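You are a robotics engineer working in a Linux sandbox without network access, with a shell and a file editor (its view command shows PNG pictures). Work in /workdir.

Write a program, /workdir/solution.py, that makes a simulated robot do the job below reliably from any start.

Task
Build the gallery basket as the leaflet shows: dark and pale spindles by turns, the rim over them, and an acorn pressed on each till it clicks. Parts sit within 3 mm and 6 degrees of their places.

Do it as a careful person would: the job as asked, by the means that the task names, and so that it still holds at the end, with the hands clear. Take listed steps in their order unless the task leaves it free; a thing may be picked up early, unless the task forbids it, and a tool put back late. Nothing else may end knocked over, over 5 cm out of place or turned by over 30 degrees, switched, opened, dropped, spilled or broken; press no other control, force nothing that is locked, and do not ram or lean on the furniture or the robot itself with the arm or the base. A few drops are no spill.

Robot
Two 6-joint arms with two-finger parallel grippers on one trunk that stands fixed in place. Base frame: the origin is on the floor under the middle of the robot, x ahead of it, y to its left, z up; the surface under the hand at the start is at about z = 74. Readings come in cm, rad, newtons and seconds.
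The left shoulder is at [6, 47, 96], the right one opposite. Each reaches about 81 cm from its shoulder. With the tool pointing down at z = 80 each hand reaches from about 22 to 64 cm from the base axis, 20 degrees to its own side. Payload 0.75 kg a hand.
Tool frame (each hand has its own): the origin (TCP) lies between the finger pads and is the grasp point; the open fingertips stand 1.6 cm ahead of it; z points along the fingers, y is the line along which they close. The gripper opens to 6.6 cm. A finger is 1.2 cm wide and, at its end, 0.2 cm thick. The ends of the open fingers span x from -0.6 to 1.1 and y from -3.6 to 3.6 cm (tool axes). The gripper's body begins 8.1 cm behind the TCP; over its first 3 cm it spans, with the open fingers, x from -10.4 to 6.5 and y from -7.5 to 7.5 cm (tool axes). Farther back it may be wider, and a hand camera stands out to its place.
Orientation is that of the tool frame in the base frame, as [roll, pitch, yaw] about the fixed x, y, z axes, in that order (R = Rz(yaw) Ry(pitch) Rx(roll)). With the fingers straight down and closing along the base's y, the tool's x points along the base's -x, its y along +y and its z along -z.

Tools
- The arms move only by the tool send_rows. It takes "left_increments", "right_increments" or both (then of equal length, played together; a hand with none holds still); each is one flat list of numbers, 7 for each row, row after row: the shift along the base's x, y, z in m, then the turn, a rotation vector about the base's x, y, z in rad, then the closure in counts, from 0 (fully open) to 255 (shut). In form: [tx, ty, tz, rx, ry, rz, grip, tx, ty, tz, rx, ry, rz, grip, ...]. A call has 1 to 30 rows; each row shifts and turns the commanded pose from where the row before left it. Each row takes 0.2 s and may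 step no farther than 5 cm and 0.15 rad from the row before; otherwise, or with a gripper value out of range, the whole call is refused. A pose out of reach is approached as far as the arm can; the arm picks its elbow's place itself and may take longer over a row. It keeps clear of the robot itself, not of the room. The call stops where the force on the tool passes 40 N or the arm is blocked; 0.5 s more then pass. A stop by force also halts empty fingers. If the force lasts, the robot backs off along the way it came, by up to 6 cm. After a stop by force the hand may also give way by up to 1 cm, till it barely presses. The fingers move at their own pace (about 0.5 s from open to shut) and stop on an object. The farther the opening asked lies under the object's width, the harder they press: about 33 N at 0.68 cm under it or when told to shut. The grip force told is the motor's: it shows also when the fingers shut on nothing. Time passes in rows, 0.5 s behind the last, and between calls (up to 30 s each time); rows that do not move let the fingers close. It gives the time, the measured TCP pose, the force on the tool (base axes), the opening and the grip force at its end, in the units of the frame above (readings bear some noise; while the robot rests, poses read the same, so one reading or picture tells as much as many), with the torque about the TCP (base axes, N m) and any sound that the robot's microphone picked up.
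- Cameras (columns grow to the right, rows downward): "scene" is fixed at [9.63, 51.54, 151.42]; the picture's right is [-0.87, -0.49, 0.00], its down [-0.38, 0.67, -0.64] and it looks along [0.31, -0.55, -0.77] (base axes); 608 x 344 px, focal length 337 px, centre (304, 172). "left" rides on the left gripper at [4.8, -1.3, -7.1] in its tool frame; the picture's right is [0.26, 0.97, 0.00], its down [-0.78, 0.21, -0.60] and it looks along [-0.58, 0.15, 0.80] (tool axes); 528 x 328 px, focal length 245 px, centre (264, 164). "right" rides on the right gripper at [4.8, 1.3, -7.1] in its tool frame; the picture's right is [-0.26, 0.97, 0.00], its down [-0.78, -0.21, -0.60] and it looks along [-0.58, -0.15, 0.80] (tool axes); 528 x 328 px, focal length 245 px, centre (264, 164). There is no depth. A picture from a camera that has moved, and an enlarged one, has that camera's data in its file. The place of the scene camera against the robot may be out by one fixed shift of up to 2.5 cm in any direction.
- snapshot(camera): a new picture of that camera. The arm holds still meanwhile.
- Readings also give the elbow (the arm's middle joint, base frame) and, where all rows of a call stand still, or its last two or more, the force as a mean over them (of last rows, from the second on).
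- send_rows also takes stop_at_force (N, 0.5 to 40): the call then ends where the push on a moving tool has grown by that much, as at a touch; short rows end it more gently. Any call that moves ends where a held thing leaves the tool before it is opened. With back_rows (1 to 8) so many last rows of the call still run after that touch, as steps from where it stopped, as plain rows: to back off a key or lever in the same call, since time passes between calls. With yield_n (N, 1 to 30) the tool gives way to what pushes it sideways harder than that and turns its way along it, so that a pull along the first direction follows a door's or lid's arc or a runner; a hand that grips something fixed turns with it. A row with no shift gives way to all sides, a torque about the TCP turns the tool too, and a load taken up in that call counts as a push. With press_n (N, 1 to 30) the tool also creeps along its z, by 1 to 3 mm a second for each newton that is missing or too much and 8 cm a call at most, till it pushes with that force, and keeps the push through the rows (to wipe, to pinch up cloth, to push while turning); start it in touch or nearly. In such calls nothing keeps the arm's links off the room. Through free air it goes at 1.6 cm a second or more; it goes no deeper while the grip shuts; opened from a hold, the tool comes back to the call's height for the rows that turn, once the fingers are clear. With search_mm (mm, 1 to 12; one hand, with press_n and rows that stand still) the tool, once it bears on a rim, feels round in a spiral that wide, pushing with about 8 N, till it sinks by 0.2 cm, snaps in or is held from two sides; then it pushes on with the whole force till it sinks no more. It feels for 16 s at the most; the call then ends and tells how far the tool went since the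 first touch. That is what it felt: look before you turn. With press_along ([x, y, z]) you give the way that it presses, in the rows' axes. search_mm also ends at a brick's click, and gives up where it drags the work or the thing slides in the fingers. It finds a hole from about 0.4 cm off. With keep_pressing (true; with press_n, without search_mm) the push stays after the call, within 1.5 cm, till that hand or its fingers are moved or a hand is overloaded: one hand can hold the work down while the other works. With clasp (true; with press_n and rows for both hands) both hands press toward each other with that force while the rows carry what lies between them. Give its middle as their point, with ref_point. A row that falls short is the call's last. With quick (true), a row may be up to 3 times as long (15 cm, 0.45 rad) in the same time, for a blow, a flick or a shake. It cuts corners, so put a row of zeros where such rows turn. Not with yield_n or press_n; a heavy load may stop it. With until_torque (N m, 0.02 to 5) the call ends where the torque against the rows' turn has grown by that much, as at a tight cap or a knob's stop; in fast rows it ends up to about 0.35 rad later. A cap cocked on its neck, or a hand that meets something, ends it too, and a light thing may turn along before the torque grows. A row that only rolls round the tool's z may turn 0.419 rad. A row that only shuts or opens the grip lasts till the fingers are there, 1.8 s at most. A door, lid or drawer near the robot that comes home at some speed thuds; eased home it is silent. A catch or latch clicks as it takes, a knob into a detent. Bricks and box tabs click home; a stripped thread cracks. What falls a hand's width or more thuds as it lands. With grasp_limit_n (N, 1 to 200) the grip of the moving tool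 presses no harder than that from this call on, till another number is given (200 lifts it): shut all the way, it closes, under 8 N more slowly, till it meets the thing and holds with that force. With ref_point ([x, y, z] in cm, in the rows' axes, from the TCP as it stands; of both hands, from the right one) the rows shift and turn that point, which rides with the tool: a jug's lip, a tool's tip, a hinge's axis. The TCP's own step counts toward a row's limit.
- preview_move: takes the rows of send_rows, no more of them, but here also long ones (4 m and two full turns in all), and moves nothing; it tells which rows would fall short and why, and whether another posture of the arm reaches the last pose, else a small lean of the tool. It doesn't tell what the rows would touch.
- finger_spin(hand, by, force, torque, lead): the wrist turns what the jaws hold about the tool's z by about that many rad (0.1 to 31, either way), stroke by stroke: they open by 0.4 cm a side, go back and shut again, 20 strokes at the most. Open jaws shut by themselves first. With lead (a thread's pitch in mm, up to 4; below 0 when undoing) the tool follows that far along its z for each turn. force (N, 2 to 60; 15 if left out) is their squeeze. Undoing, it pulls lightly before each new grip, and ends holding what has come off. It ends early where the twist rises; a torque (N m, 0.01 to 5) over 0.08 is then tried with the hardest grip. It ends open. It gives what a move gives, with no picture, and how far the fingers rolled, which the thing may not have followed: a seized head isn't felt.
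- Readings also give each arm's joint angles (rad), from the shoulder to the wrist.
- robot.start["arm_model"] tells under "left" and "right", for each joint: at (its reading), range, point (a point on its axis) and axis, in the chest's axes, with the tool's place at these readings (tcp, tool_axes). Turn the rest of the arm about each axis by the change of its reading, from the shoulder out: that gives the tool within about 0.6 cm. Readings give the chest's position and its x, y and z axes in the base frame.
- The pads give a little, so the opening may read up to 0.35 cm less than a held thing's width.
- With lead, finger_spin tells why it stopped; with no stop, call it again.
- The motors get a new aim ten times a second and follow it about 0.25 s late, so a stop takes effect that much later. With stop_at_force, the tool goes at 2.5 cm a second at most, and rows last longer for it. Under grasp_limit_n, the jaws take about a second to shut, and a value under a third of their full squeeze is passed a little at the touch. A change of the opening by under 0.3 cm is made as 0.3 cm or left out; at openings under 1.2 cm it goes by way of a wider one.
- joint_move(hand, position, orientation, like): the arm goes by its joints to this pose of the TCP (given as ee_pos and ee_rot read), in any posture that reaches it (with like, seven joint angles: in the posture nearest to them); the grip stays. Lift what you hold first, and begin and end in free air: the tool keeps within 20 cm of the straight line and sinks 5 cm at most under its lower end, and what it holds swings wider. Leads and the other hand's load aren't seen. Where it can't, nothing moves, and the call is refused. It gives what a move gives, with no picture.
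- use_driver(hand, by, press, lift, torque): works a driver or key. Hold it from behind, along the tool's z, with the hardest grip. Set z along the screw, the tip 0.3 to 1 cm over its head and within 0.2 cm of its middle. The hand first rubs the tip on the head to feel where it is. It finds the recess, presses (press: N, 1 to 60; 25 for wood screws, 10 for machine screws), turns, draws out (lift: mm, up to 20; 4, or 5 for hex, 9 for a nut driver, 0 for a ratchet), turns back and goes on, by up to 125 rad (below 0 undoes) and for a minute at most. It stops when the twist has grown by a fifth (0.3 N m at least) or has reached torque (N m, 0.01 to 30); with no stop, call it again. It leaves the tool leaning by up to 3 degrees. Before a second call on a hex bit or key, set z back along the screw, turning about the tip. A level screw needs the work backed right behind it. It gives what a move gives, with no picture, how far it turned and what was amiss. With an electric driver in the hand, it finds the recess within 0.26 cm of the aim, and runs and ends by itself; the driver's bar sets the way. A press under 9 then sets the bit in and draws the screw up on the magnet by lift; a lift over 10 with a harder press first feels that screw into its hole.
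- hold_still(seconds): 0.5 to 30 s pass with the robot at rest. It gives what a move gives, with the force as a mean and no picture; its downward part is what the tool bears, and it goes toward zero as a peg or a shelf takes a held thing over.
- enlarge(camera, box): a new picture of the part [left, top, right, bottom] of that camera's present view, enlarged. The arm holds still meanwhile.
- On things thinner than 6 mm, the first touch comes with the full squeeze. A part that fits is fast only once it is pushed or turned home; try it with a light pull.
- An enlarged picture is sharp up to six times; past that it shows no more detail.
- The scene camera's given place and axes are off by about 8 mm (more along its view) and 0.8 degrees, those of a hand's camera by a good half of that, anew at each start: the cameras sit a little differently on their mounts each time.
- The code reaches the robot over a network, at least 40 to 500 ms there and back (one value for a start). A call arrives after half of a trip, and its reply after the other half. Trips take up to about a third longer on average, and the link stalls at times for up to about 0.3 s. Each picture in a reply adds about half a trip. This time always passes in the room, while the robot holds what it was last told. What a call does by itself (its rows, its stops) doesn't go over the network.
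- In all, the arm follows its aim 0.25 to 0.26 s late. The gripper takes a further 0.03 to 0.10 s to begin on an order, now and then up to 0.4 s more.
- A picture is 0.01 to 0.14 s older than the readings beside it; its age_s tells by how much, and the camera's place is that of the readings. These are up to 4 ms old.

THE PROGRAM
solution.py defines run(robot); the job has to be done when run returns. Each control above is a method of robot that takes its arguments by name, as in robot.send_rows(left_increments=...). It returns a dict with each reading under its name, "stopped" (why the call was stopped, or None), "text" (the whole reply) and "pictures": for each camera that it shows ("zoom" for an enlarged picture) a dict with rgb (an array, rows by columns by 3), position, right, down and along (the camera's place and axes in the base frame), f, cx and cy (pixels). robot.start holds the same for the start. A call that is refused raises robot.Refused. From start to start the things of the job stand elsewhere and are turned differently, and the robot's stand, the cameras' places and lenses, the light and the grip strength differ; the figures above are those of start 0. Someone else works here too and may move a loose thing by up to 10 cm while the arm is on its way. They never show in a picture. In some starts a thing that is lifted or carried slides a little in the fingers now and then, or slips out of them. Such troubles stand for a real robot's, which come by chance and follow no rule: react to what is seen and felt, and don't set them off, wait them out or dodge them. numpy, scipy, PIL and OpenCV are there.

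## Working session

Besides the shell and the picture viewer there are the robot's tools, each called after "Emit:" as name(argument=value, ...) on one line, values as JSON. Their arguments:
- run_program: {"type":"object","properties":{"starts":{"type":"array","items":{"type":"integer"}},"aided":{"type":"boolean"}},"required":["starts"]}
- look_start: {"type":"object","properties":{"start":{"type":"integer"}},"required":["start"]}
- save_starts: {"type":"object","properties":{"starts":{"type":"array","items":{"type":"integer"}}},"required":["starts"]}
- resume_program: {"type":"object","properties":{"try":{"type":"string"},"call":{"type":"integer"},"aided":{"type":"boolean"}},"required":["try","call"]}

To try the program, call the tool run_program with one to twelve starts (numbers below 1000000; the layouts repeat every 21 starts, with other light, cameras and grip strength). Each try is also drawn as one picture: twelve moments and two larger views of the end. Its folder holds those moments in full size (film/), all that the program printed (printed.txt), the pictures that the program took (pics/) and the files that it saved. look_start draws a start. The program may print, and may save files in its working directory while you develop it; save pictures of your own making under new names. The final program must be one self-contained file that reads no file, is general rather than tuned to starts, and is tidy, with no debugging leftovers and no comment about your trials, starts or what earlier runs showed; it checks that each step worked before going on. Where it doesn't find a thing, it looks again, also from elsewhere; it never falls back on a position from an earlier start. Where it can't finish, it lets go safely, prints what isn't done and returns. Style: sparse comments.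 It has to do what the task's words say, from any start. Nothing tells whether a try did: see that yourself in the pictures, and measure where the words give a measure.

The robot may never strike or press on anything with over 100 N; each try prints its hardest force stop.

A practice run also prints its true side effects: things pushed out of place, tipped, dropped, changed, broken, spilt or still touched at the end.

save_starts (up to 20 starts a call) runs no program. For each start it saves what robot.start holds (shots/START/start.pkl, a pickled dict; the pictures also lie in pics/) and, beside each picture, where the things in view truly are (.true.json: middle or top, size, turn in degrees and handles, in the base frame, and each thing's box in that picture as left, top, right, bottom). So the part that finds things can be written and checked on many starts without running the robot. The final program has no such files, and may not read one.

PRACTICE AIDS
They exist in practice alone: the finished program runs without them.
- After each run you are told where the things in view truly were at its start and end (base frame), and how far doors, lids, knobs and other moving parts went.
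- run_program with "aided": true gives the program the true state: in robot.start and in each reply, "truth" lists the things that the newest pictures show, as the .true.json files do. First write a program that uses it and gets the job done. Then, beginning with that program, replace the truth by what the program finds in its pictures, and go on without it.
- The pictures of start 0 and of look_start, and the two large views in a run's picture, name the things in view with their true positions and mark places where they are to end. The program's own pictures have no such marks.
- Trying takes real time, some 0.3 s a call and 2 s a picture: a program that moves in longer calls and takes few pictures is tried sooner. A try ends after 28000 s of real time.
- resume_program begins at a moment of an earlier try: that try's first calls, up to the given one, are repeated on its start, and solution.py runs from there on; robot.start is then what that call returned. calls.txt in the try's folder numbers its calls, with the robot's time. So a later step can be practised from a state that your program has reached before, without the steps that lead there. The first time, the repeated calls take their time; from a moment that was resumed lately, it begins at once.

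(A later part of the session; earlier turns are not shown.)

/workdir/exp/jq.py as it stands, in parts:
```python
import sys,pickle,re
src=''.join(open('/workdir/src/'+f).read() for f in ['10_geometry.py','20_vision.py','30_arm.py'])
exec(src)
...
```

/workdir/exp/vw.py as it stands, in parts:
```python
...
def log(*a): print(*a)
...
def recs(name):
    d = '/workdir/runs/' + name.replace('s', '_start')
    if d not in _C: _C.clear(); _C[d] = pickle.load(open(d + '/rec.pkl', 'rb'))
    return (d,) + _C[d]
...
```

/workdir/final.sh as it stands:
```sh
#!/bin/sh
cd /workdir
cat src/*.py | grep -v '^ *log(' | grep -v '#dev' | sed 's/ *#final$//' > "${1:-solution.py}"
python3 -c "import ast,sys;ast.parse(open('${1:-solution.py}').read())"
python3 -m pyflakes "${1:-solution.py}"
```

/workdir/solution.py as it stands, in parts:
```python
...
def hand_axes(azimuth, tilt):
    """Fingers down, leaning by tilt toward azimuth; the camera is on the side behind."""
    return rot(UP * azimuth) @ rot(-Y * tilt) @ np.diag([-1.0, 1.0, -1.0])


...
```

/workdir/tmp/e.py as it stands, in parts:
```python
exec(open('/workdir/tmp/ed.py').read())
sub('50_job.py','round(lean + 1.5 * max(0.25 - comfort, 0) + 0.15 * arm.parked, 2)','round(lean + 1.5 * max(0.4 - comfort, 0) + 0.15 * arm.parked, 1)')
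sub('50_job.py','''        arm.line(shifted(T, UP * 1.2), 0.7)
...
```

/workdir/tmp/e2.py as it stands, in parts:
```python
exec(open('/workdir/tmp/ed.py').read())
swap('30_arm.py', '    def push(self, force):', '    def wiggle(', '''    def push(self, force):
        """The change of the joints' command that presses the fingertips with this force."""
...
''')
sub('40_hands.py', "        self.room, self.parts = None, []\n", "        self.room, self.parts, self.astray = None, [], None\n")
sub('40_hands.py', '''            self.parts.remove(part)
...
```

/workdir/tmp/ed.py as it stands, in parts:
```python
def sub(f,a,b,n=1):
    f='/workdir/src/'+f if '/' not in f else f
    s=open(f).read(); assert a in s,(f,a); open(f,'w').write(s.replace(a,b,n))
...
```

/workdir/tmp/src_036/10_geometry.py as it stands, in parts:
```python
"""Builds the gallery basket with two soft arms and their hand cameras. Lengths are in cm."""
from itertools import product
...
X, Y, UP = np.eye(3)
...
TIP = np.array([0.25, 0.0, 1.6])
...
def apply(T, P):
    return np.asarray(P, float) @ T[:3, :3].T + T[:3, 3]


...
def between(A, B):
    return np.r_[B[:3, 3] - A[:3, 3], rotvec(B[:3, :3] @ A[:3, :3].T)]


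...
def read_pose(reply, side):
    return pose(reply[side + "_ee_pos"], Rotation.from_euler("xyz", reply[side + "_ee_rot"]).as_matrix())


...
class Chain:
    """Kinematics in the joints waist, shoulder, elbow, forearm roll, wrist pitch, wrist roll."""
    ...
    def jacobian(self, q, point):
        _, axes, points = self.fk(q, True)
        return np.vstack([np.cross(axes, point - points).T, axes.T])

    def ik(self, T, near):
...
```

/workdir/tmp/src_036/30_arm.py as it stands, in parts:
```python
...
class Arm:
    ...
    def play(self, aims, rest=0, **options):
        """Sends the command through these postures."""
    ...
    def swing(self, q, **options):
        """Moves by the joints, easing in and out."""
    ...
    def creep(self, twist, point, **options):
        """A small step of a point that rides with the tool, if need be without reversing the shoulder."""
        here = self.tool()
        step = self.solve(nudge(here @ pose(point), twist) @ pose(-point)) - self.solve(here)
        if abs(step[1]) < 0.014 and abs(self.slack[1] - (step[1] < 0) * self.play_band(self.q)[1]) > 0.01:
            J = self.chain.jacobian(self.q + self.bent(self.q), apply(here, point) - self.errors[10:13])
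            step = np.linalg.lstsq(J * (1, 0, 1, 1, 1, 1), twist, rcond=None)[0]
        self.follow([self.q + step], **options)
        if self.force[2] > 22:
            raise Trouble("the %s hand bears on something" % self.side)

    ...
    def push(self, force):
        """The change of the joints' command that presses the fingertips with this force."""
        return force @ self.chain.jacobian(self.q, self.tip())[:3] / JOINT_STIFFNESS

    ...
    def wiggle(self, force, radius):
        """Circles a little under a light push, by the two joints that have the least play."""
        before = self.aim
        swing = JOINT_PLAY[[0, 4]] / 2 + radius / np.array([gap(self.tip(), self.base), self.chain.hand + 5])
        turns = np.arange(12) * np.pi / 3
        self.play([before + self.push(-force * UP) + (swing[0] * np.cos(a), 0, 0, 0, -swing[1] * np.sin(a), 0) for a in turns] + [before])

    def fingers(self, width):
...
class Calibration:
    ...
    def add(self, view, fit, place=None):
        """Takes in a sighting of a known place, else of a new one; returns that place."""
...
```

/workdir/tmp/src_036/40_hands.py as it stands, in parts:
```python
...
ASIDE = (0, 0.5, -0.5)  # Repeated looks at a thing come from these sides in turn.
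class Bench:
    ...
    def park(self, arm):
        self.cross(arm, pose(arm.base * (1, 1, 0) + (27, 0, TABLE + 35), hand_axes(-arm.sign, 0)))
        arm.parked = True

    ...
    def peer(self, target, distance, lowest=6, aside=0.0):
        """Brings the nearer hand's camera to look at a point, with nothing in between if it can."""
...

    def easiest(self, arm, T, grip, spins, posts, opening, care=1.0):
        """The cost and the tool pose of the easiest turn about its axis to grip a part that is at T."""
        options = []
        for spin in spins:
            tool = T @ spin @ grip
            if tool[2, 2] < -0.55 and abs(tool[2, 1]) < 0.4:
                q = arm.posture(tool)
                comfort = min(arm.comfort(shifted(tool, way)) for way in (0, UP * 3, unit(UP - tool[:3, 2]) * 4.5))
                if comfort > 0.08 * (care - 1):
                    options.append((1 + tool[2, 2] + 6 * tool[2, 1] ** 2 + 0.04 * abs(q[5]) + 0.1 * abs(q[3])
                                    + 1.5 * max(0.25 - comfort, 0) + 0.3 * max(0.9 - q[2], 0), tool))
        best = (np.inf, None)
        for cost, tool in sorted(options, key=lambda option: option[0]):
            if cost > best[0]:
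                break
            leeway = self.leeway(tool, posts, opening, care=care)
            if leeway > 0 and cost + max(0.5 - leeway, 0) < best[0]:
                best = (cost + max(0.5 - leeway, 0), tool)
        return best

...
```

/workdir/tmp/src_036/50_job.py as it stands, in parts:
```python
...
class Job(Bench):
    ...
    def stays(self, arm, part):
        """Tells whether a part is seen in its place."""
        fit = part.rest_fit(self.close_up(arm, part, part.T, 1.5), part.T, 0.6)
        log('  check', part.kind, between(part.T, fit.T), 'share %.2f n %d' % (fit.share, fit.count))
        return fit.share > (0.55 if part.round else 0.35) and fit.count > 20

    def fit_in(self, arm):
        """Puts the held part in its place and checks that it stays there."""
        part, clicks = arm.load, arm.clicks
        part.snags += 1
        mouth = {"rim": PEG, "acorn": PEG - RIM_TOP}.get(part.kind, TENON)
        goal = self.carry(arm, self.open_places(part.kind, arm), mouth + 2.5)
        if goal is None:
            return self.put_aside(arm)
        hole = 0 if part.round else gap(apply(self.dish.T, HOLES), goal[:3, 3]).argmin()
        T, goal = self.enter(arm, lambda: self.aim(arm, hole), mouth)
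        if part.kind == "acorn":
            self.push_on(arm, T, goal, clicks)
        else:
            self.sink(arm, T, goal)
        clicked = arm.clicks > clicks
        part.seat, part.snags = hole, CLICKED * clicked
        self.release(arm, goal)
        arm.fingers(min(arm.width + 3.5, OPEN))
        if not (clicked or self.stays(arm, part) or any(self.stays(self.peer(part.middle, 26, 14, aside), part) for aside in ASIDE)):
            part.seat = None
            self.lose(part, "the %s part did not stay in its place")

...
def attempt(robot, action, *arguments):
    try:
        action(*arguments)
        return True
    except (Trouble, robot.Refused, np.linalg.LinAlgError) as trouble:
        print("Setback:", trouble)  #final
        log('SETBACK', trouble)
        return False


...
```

```bash
cd /workdir && cat > tmp/q.py <<'EOF'
exec(open('/workdir/exp/vw.py').read())
d, start, rec, base = recs('036s93')
for i in range(148, 180):
    n, kw, r = rec[i]
    if n == 'send_rows':
        side = 'left' if 'left_increments' in kw else 'right'
        print(i + 1, side, len(kw[side + '_increments']) // 7, np.array(r[side + '_joint angles']), np.array(r[side + '_ee_pos']), np.array(r[side + '_wrist_force']), np.array(kw[side + '_increments']).reshape(-1, 7)[:, :6].sum(0) * (100, 100, 100, 1, 1, 1))
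print(np.array(start['arm_model']['left']['range']))
EOF
python3 tmp/q.py
```

```text
149 left 1 [ 0.78  0.63  0.    1.68  0.07  0.37 -0.16] [43.6   9.09 78.58] [ 4.9 -3.  -6.3] [ 0.04 -0.1   0.05 -0.   -0.   -0.  ]
150 left 1 [ 0.78  0.63  0.    1.68  0.1   0.37 -0.18] [43.56  9.01 78.62] [ 4.7 -6.5 -4.9] [ 0.13  0.06  0.02 -0.   -0.    0.  ]
151 left 1 [ 0.78  0.63  0.    1.68  0.09  0.37 -0.18] [43.65  9.06 78.65] [ 2.7 -1.7 -4.7] [-0.01  0.12 -0.04  0.01  0.    0.  ]
152 left 1 [ 0.78  0.63  0.    1.68  0.09  0.37 -0.17] [43.67  9.08 78.68] [ 2.4 -2.9 -4.3] [-0.01  0.02  0.    0.    0.    0.01]
154 left 2 [ 0.78  0.63  0.    1.71  0.09  0.33 -0.17] [43.52  9.3  78.31] [ 6.  -6.7 -3.7] [-0.4   0.09 -0.57 -0.01 -0.01 -0.  ]
155 left 2 [ 0.78  0.62  0.    1.74  0.08  0.27 -0.16] [43.33  9.22 77.95] [ 6.3 -6.1 -4.6] [-0.17 -0.07 -0.4  -0.03 -0.03  0.  ]
156 left 2 [ 0.78  0.62  0.    1.78  0.13  0.18 -0.21] [43.27  9.21 77.67] [ 6.8 -6.4 -4.1] [-0.03  0.02 -0.34 -0.03 -0.04  0.  ]
157 left 2 [ 0.79  0.62  0.    1.83  0.35  0.07 -0.43] [43.23  9.06 77.49] [ 6.9 -6.  -4.1] [-0.12 -0.08 -0.23 -0.04 -0.05 -0.  ]
158 left 2 [ 0.8   0.62  0.    1.89  0.14 -0.07 -0.21] [43.06  9.41 77.23] [ 5.4 -5.7 -6. ] [-0.05  0.38 -0.24 -0.04 -0.07  0.02]
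159 left 3 [ 0.79  0.62  0.    1.88 -0.03 -0.01 -0.05] [42.89  9.67 77.16] [-0.4  1.8 -3.3] [-0.03 -0.55  0.56  0.07  0.13 -0.04]
160 left 6 [ 0.79  0.6   0.    1.87 -0.03  0.   -0.05] [43.    9.41 78.07] [ 2.5 -2.8 -5.9] [ 0.08 -0.05  4.09 -0.01 -0.01  0.  ]
161 left 1 [ 0.79  0.6   0.    1.87 -0.02 -0.   -0.05] [43.01  9.35 78.16] [ 3.  -2.  -4.8] [0. 0. 0. 0. 0. 0.]
162 left 1 [ 0.79  0.55  0.    1.87 -0.04 -0.   -0.04] [43.58  8.82 80.69] [ 2.2 -0.9 -4.5] [ 0.57 -0.58  2.81 -0.04 -0.04 -0.  ]
163 left 16 [ 0.74  0.84  0.    0.65 -0.74  1.86  0.73] [52.8  21.5  99.37] [-13.7  12.7  -3.4] [ 8.79 13.62 16.87  0.62  0.03  1.24]
164 left 12 [0.73 0.85 0.   0.72 0.01 1.84 0.09] [43.97 12.9  91.97] [ 5.5 -4.9  2. ] [-8.95 -8.79 -7.53 -0.48  0.82 -0.6 ]
166 left 1 [0.73 0.85 0.   0.73 0.01 1.84 0.09] [43.87 12.92 91.83] [ 7.1 -5.   2.9] [0. 0. 0. 0. 0. 0.]
167 left 8 [ 0.78  0.59  0.    1.68  0.07  0.45 -0.16] [43.14  9.67 79.85] [ 7.9 -7.2 -3.5] [ -0.43  -3.75 -10.4   -0.51  -0.53  -0.22]
168 left 1 [ 0.78  0.63  0.    1.67  0.08  0.42 -0.16] [43.38  9.33 78.68] [-6.7  6.2  2.7] [ 0.23 -0.46 -2.94  0.02  0.02  0.  ]
169 left 1 [ 0.78  0.64  0.    1.64  0.08  0.43 -0.16] [43.67  8.83 78.64] [-6.7  6.7  2.8] [ 0.2  -0.31 -0.01  0.   -0.   -0.  ]
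171 left 2 [ 0.78  0.65  0.    1.64  0.08  0.42 -0.16] [43.81  8.75 78.4 ] [ 1.3 -0.4  3.5] [-0.12  0.16 -0.61  0.    0.   -0.  ]
172 left 2 [ 0.78  0.65  0.    1.65  0.08  0.41 -0.17] [43.69  8.82 78.14] [ 1.8 -2.1  3.1] [-0.14  0.15 -0.29 -0.   -0.   -0.  ]
173 left 2 [ 0.78  0.66  0.    1.66  0.09  0.39 -0.17] [43.53  8.97 77.61] [ 1.6 -0.3  3.2] [-0.12  0.16 -0.52  0.    0.   -0.  ]
174 left 2 [ 0.78  0.67  0.    1.66  0.09  0.39 -0.17] [43.39  9.09 77.  ] [-6.3  6.1  2.5] [ 0.23 -0.17 -0.26 -0.01 -0.01  0.  ]
175 left 2 [ 0.78  0.67  0.    1.66  0.09  0.39 -0.18] [43.55  8.93 76.99] [-7.9  6.4  7.4] [ 0.13 -0.07 -0.5   0.    0.    0.  ]
176 left 2 [ 0.78  0.68  0.    1.65  0.09  0.39 -0.18] [43.74  8.74 77.02] [-8.4  7.9 10.2] [ 0.11 -0.06 -0.17 -0.   -0.   -0.  ]
177 left 1 [ 0.78  0.68  0.    1.64  0.1   0.39 -0.18] [43.74  8.7  77.03] [-2.7  3.1  2.2] [-0.03 -0.24  0.71 -0.   -0.   -0.  ]
178 left 4 [ 0.81  0.71  0.    1.58  0.07  0.41 -0.14] [43.51  6.66 77.02] [-6.1  9.3  7.1] [-0.73 -2.25 -0.55  0.    0.   -0.02]
179 left 5 [ 0.86  0.74  0.    1.52  0.06  0.45 -0.12] [42.32  4.26 76.98] [-6.  10.6  8. ] [-1.23 -2.41 -0.09  0.01  0.01 -0.03]
180 left 4 [ 0.9   0.77  0.    1.45  0.02  0.48 -0.07] [41.68  2.04 77.  ] [-5.4 10.8  7.7] [-0.81 -2.19 -0.03  0.   -0.   -0.02]
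[[-3.05  3.05]
 [-1.82  1.22]
 [ 0.    0.  ]
 [ 0.03  3.11]
 [-3.05  3.05]
 [-1.83  2.2 ]
 [-3.05  3.05]]
```

```bash
cd /workdir && cat > exp/cr.py <<'EOF'
exec(open('/workdir/exp/vw.py').read())
out = []
for s in (65, 93, 103, 107, 114, 115, 116, 117, 118, 119, 120, 121):
    d, start, rec, base = recs('036s%d' % s)
    chains = {side: Chain(start, side) for side in ('left', 'right')}
    L = open(d + '/log.txt').read().split('\n'); prev = None; acc = None
    for l in L:
        if l.split(' ', 1)[-1].startswith('lower') and 'lag' in l or re.match(r'\[\d+\] +lower .* lag', l):
            i = int(re.findall(r'\[(\d+)\]', l)[0]) - 1
            n, kw, r = rec[i]; side = 'left' if 'left_increments' in kw else 'right'; ch = chains[side]
            ja = r[side + '_joint angles']
            T = read_pose(r, side); q = ch.ik(T, np.zeros(6))
            J = ch.jacobian(q, apply(T, TIP + UP * 2)); tw = np.array([0, 0, -0.3, 0, 0, 0])
            full = np.linalg.lstsq(J, tw, rcond=None)[0]; st = np.linalg.lstsq(J * (1, 0, 1, 1, 1, 1), tw, rcond=None)[0]
            if prev != i - 1: T0 = T
            prev = i
            out.append((s, i + 1, full[1], np.linalg.norm((J @ st)[3:]), q[4], q[2], np.linalg.norm(between(T0, T)[3:]), T[2, 3]))
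out = np.array(out); np.set_printoptions(precision=3)
print(len(out)); print('tilt/step pct', np.percentile(out[:, 3], (10, 50, 75, 90, 95, 99, 100))); print('actual drift', np.percentile(out[:, 6], (10, 50, 75, 90, 95, 99, 100)))
print(out[np.argsort(-out[:, 6])[:25]])
print(out[np.argsort(-out[:, 3])[:60:3]])
EOF
python3 exp/cr.py
```

```text
1394
tilt/step pct [0.003 0.005 0.007 0.012 0.015 0.022 0.112]
actual drift [0.    0.003 0.006 0.01  0.014 0.028 0.225]
[[ 93.    158.      0.008   0.112  -0.075   1.696   0.225  77.23 ]
 [ 93.    157.      0.008   0.098   0.068   1.631   0.149  77.49 ]
 [ 93.    156.      0.007   0.047   0.181   1.585   0.081  77.67 ]
 [114.    542.      0.004   0.005   1.125   1.038   0.054  83.92 ]
 [116.    581.      0.004   0.006   1.155   1.134   0.053  83.93 ]
 [114.    541.      0.004   0.005   1.132   1.032   0.051  83.92 ]
 [114.    540.      0.004   0.005   1.138   1.028   0.046  83.92 ]
 [116.    580.      0.004   0.006   1.166   1.127   0.046  83.93 ]
 [107.    154.      0.006   0.007   0.894   0.908   0.038  76.57 ]
 [116.    579.      0.004   0.005   1.177   1.123   0.037  83.96 ]
 [ 93.    155.      0.007   0.033   0.261   1.548   0.036  77.95 ]
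 [119.    880.      0.004   0.005   1.001   0.998   0.03   85.98 ]
 [116.    578.      0.004   0.005   1.202   1.104   0.029  84.44 ]
 [114.    539.      0.004   0.005   1.161   1.018   0.029  84.01 ]
 [116.    557.      0.004   0.006   1.143   1.148   0.028  84.54 ]
 [117.    669.      0.004   0.005   1.259   1.119   0.026  85.52 ]
 [107.    229.      0.003   0.002   1.112   0.603   0.026  85.02 ]
 [117.    790.      0.003   0.004   1.252   0.962   0.026  86.72 ]
 [115.    667.      0.004   0.005   1.283   1.047   0.025  85.28 ]
 [116.    369.      0.005   0.007   0.957   1.281   0.025  83.96 ]
 [107.    892.      0.004   0.006   1.007   1.198   0.025  85.42 ]
 [114.    154.      0.007   0.024   0.36    1.468   0.025  76.99 ]
 [120.    806.      0.003   0.004   1.241   0.882   0.024  85.17 ]
 [103.    433.      0.004   0.004   0.936   0.773   0.023  83.79 ]
 [115.    701.      0.003   0.004   1.339   0.894   0.022  85.55 ]]
[[ 93.    158.      0.008   0.112  -0.075   1.696   0.225  77.23 ]
 [ 93.    155.      0.007   0.033   0.261   1.548   0.036  77.95 ]
 [ 93.    154.      0.007   0.026   0.331   1.514   0.     78.31 ]
 [114.    153.      0.007   0.023   0.375   1.47    0.013  77.   ]
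 [ 93.    174.      0.007   0.022   0.39    1.465   0.009  77.   ]
 [ 93.    173.      0.007   0.022   0.392   1.465   0.001  77.61 ]
 [118.    587.      0.01    0.021   0.525   2.077   0.008  76.24 ]
 [116.    168.      0.009   0.021   0.54    2.041   0.     76.38 ]
 [ 93.    171.      0.007   0.02    0.42    1.446   0.     78.4  ]
 [ 93.    616.      0.01    0.018   0.742   2.054   0.     75.49 ]
 [115.    559.      0.008   0.017   0.623   1.843   0.007  76.16 ]
 [118.    126.      0.008   0.017   0.623   1.865   0.     76.7  ]
 [107.    108.      0.008   0.017   0.645   1.867   0.006  76.19 ]
 [121.    540.      0.011   0.016   0.825   2.119   0.     75.69 ]
 [118.    945.      0.011   0.016   0.81    2.081   0.004  75.98 ]
 [103.    852.      0.008   0.016   0.643   1.738   0.     76.29 ]
 [ 65.    835.      0.01    0.016   0.814   1.92    0.005  75.44 ]
 [ 65.    834.      0.009   0.016   0.817   1.921   0.     75.72 ]
 [103.    182.      0.008   0.016   0.693   1.817   0.     76.55 ]
 [107.     84.      0.007   0.015   0.674   1.689   0.005  75.96 ]]
```

```bash
cd /workdir && python3 - <<'EOF'
exec(open('/workdir/tmp/ed.py').read())
sub('30_arm.py', '''            step = np.linalg.lstsq(J * (1, 0, 1, 1, 1, 1), twist, rcond=None)[0]
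''', '''            other = np.linalg.lstsq(J * (1, 0, 1, 1, 1, 1), twist, rcond=None)[0]
            step = other if np.linalg.norm(J @ other - twist) < 0.025 else step
''')
sub('40_hands.py', "hand_axes(-arm.sign, 0)))", "hand_axes(-arm.sign * np.pi / 2, 0)))")
sub('50_job.py', "np.linalg.LinAlgError)", "ValueError)")
sub('30_arm.py', '''        self.play([before + self.push(-force * UP) + (swing[0] * np.cos(a), 0, 0, 0, -swing[1] * np.sin(a), 0) for a in turns] + [before])
''', '''        pushing = before + self.push(-force * UP)
        self.play([pushing + (swing[0] * np.cos(a), 0, 0, 0, -swing[1] * np.sin(a), 0) for a in turns] + [before])
''')
sub('50_job.py', '''        if not (clicked or self.stays(arm, part) or any(self.stays(self.peer(part.middle, 26, 14, aside), part) for aside in ASIDE)):
''', '''        other_sides = (self.peer(part.middle, 26, 14, aside) for aside in ASIDE)
        if not (clicked or self.stays(arm, part) or any(self.stays(hand, part) for hand in other_sides)):
''')
import numpy as np
print(issubclass(np.linalg.LinAlgError, ValueError))
EOF
./final.sh; wc -l solution.py; awk 'length > 128 {print FILENAME": "FNR": "length}' solution.py
cat > tmp/lint.py <<'EOF'
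import ast, sys, builtins, collections
src = open('/workdir/solution.py').read(); tree = ast.parse(src)
loads = collections.Counter(n.id for n in ast.walk(tree) if isinstance(n, ast.Name) and isinstance(n.ctx, ast.Load))
attrs = collections.Counter(n.attr for n in ast.walk(tree) if isinstance(n, ast.Attribute) and isinstance(n.ctx, ast.Load))
top = set()
for n in tree.body:
    if isinstance(n, (ast.FunctionDef, ast.ClassDef)): top.add(n.name)
    elif isinstance(n, ast.Assign): top |= {m.id for t in n.targets for m in ast.walk(t) if isinstance(m, ast.Name)}
    elif isinstance(n, (ast.Import, ast.ImportFrom)): top |= {(a.asname or a.name) for a in n.names}
print('unused top', [t for t in top if not loads[t]])
for c in [n for n in tree.body if isinstance(n, ast.ClassDef)]:
    print(c.name, 'unused methods', [f.name for f in c.body if isinstance(f, ast.FunctionDef) and not f.name.startswith('__') and not attrs[f.name]])
stores = {n.attr for n in ast.walk(tree) if isinstance(n, ast.Attribute) and isinstance(n.ctx, ast.Store)}
print('unread attrs', [a for a in stores if not attrs[a]])
funcs = [f for n in tree.body for f in ([n] if isinstance(n, ast.FunctionDef) else n.body if isinstance(n, ast.ClassDef) else []) if isinstance(f, ast.FunctionDef)]
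for f in funcs:
    st = {n.id for n in ast.walk(f) if isinstance(n, ast.Name) and isinstance(n.ctx, ast.Store)} | {a.arg for n in ast.walk(f) if isinstance(n, ast.arguments) for a in n.args + ([n.vararg] if n.vararg else []) + ([n.kwarg] if n.kwarg else [])} | {n.name for n in ast.walk(f) if isinstance(n, (ast.FunctionDef, ast.ExceptHandler)) and n is not f and n.name}
    ld = {n.id for n in ast.walk(f) if isinstance(n, ast.Name) and isinstance(n.ctx, ast.Load)}
    if st - ld - {'_', 'self'}: print(f.name, 'unused', st - ld - {'_', 'self'})
    if ld - st - top - set(dir(builtins)): print(f.name, 'UNDEFINED', ld - st - top - set(dir(builtins)))
    if st & top: print(f.name, 'shadows', st & top)
EOF
python3 tmp/lint.py
```

```text
True
1821 solution.py
unused top ['run']
Trouble unused methods []
Chain unused methods []
View unused methods []
Fit unused methods []
Arm unused methods []
Calibration unused methods []
Part unused methods []
Room unused methods []
Bench unused methods []
Job unused methods []
unread attrs []
easiest shadows {'spins'}
stray unused {'arm'}
python3.13: No module named pyflakes
```

```bash
cd /workdir && python3 - <<'EOF'
exec(open('/workdir/tmp/ed.py').read())
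sub('40_hands.py', "def easiest(self, arm, T, grip, spins, posts, opening, care=1.0):", "def easiest(self, arm, T, grip, turns, posts, opening, care=1.0):")
sub('40_hands.py', "        for spin in spins:\n            tool = T @ spin @ grip", "        for turn in turns:\n            tool = T @ turn @ grip")
sub('10_geometry.py', '''"""Builds the gallery basket with two soft arms and their hand cameras. Lengths are in cm."""''', '''"""Builds the gallery basket: four dark spindles, four pale ones between them, the rim, and eight acorns.

Parts are found by fitting their outlines to the hand cameras' pictures. Lengths are in cm, angles in rad.
"""''')
EOF
sed -i '/pyflakes/d' final.sh; ./final.sh; python3 tmp/lint.py; head -24 solution.py; tail -32 solution.py; cp solution.py tmp/final_037.py; rm -rf tmp/src_037; cp -r src tmp/src_037
```

```text
unused top ['run']
Trouble unused methods []
Chain unused methods []
View unused methods []
Fit unused methods []
Arm unused methods []
Calibration unused methods []
Part unused methods []
Room unused methods []
Bench unused methods []
Job unused methods []
unread attrs []
stray unused {'arm'}
"""Builds the gallery basket: four dark spindles, four pale ones between them, the rim, and eight acorns.

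Parts are found by fitting their outlines to the hand cameras' pictures. Lengths are in cm, angles in rad.
"""
from itertools import product

import cv2
import numpy as np
from scipy import ndimage
from scipy.spatial.transform import Rotation

TABLE = 74.0
X, Y, UP = np.eye(3)

DISH_TOP, DISH_R, DISH_FLOOR, RECESS_R, HOLE_CIRCLE = 1.8, 9.2, 0.9, 6.55, 7.75
RIM_TOP, RIM_IN, RIM_OUT = 1.2, 6.55, 8.95
RACK_TOP, TENON, COLLAR, PEG, CUP = 2.0, 1.1, 7.4, 2.1, 0.8
TIP = np.array([0.25, 0.0, 1.6])


class Trouble(Exception):
    """A step did not work out."""


        T = arm.tool() @ arm.hold
        arm.lower(shifted(arm.tool(), UP * (TABLE - T[2, 3])), arm.hold[:3, 3], 0.3)
        self.release(arm, arm.tool() @ arm.hold)


def attempt(robot, action, *arguments):
    try:
        action(*arguments)
        return True
    except (Trouble, robot.Refused, ValueError) as trouble:
        print("Setback:", trouble)
        return False


def run(robot):
    job = Job(robot)
    least, idle = job.work_left(), 0
    while job.work_left() and idle < PATIENCE and sum(arm.knocks for arm in job.arms) < MOST_KNOCKS:
        if not attempt(robot, job.step):
            attempt(robot, job.back_off)
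        least, idle = min(least, job.work_left()), 0 if job.work_left() < least else idle + 1
    for arm in job.arms:
        for way in (job.put_aside, job.put_aside, job.let_go, job.let_go):
            if arm.load:
                attempt(robot, way, arm)
    for arm in job.arms:
        if not attempt(robot, job.park, arm):
            attempt(robot, job.park, arm)
    for kind, count in job.missing().items():
        print("Not done: %d %s part(s) not in place" % (count, kind))
    if job.unclicked():
        print("Not done: %d acorn(s) did not click" % job.unclicked())
```

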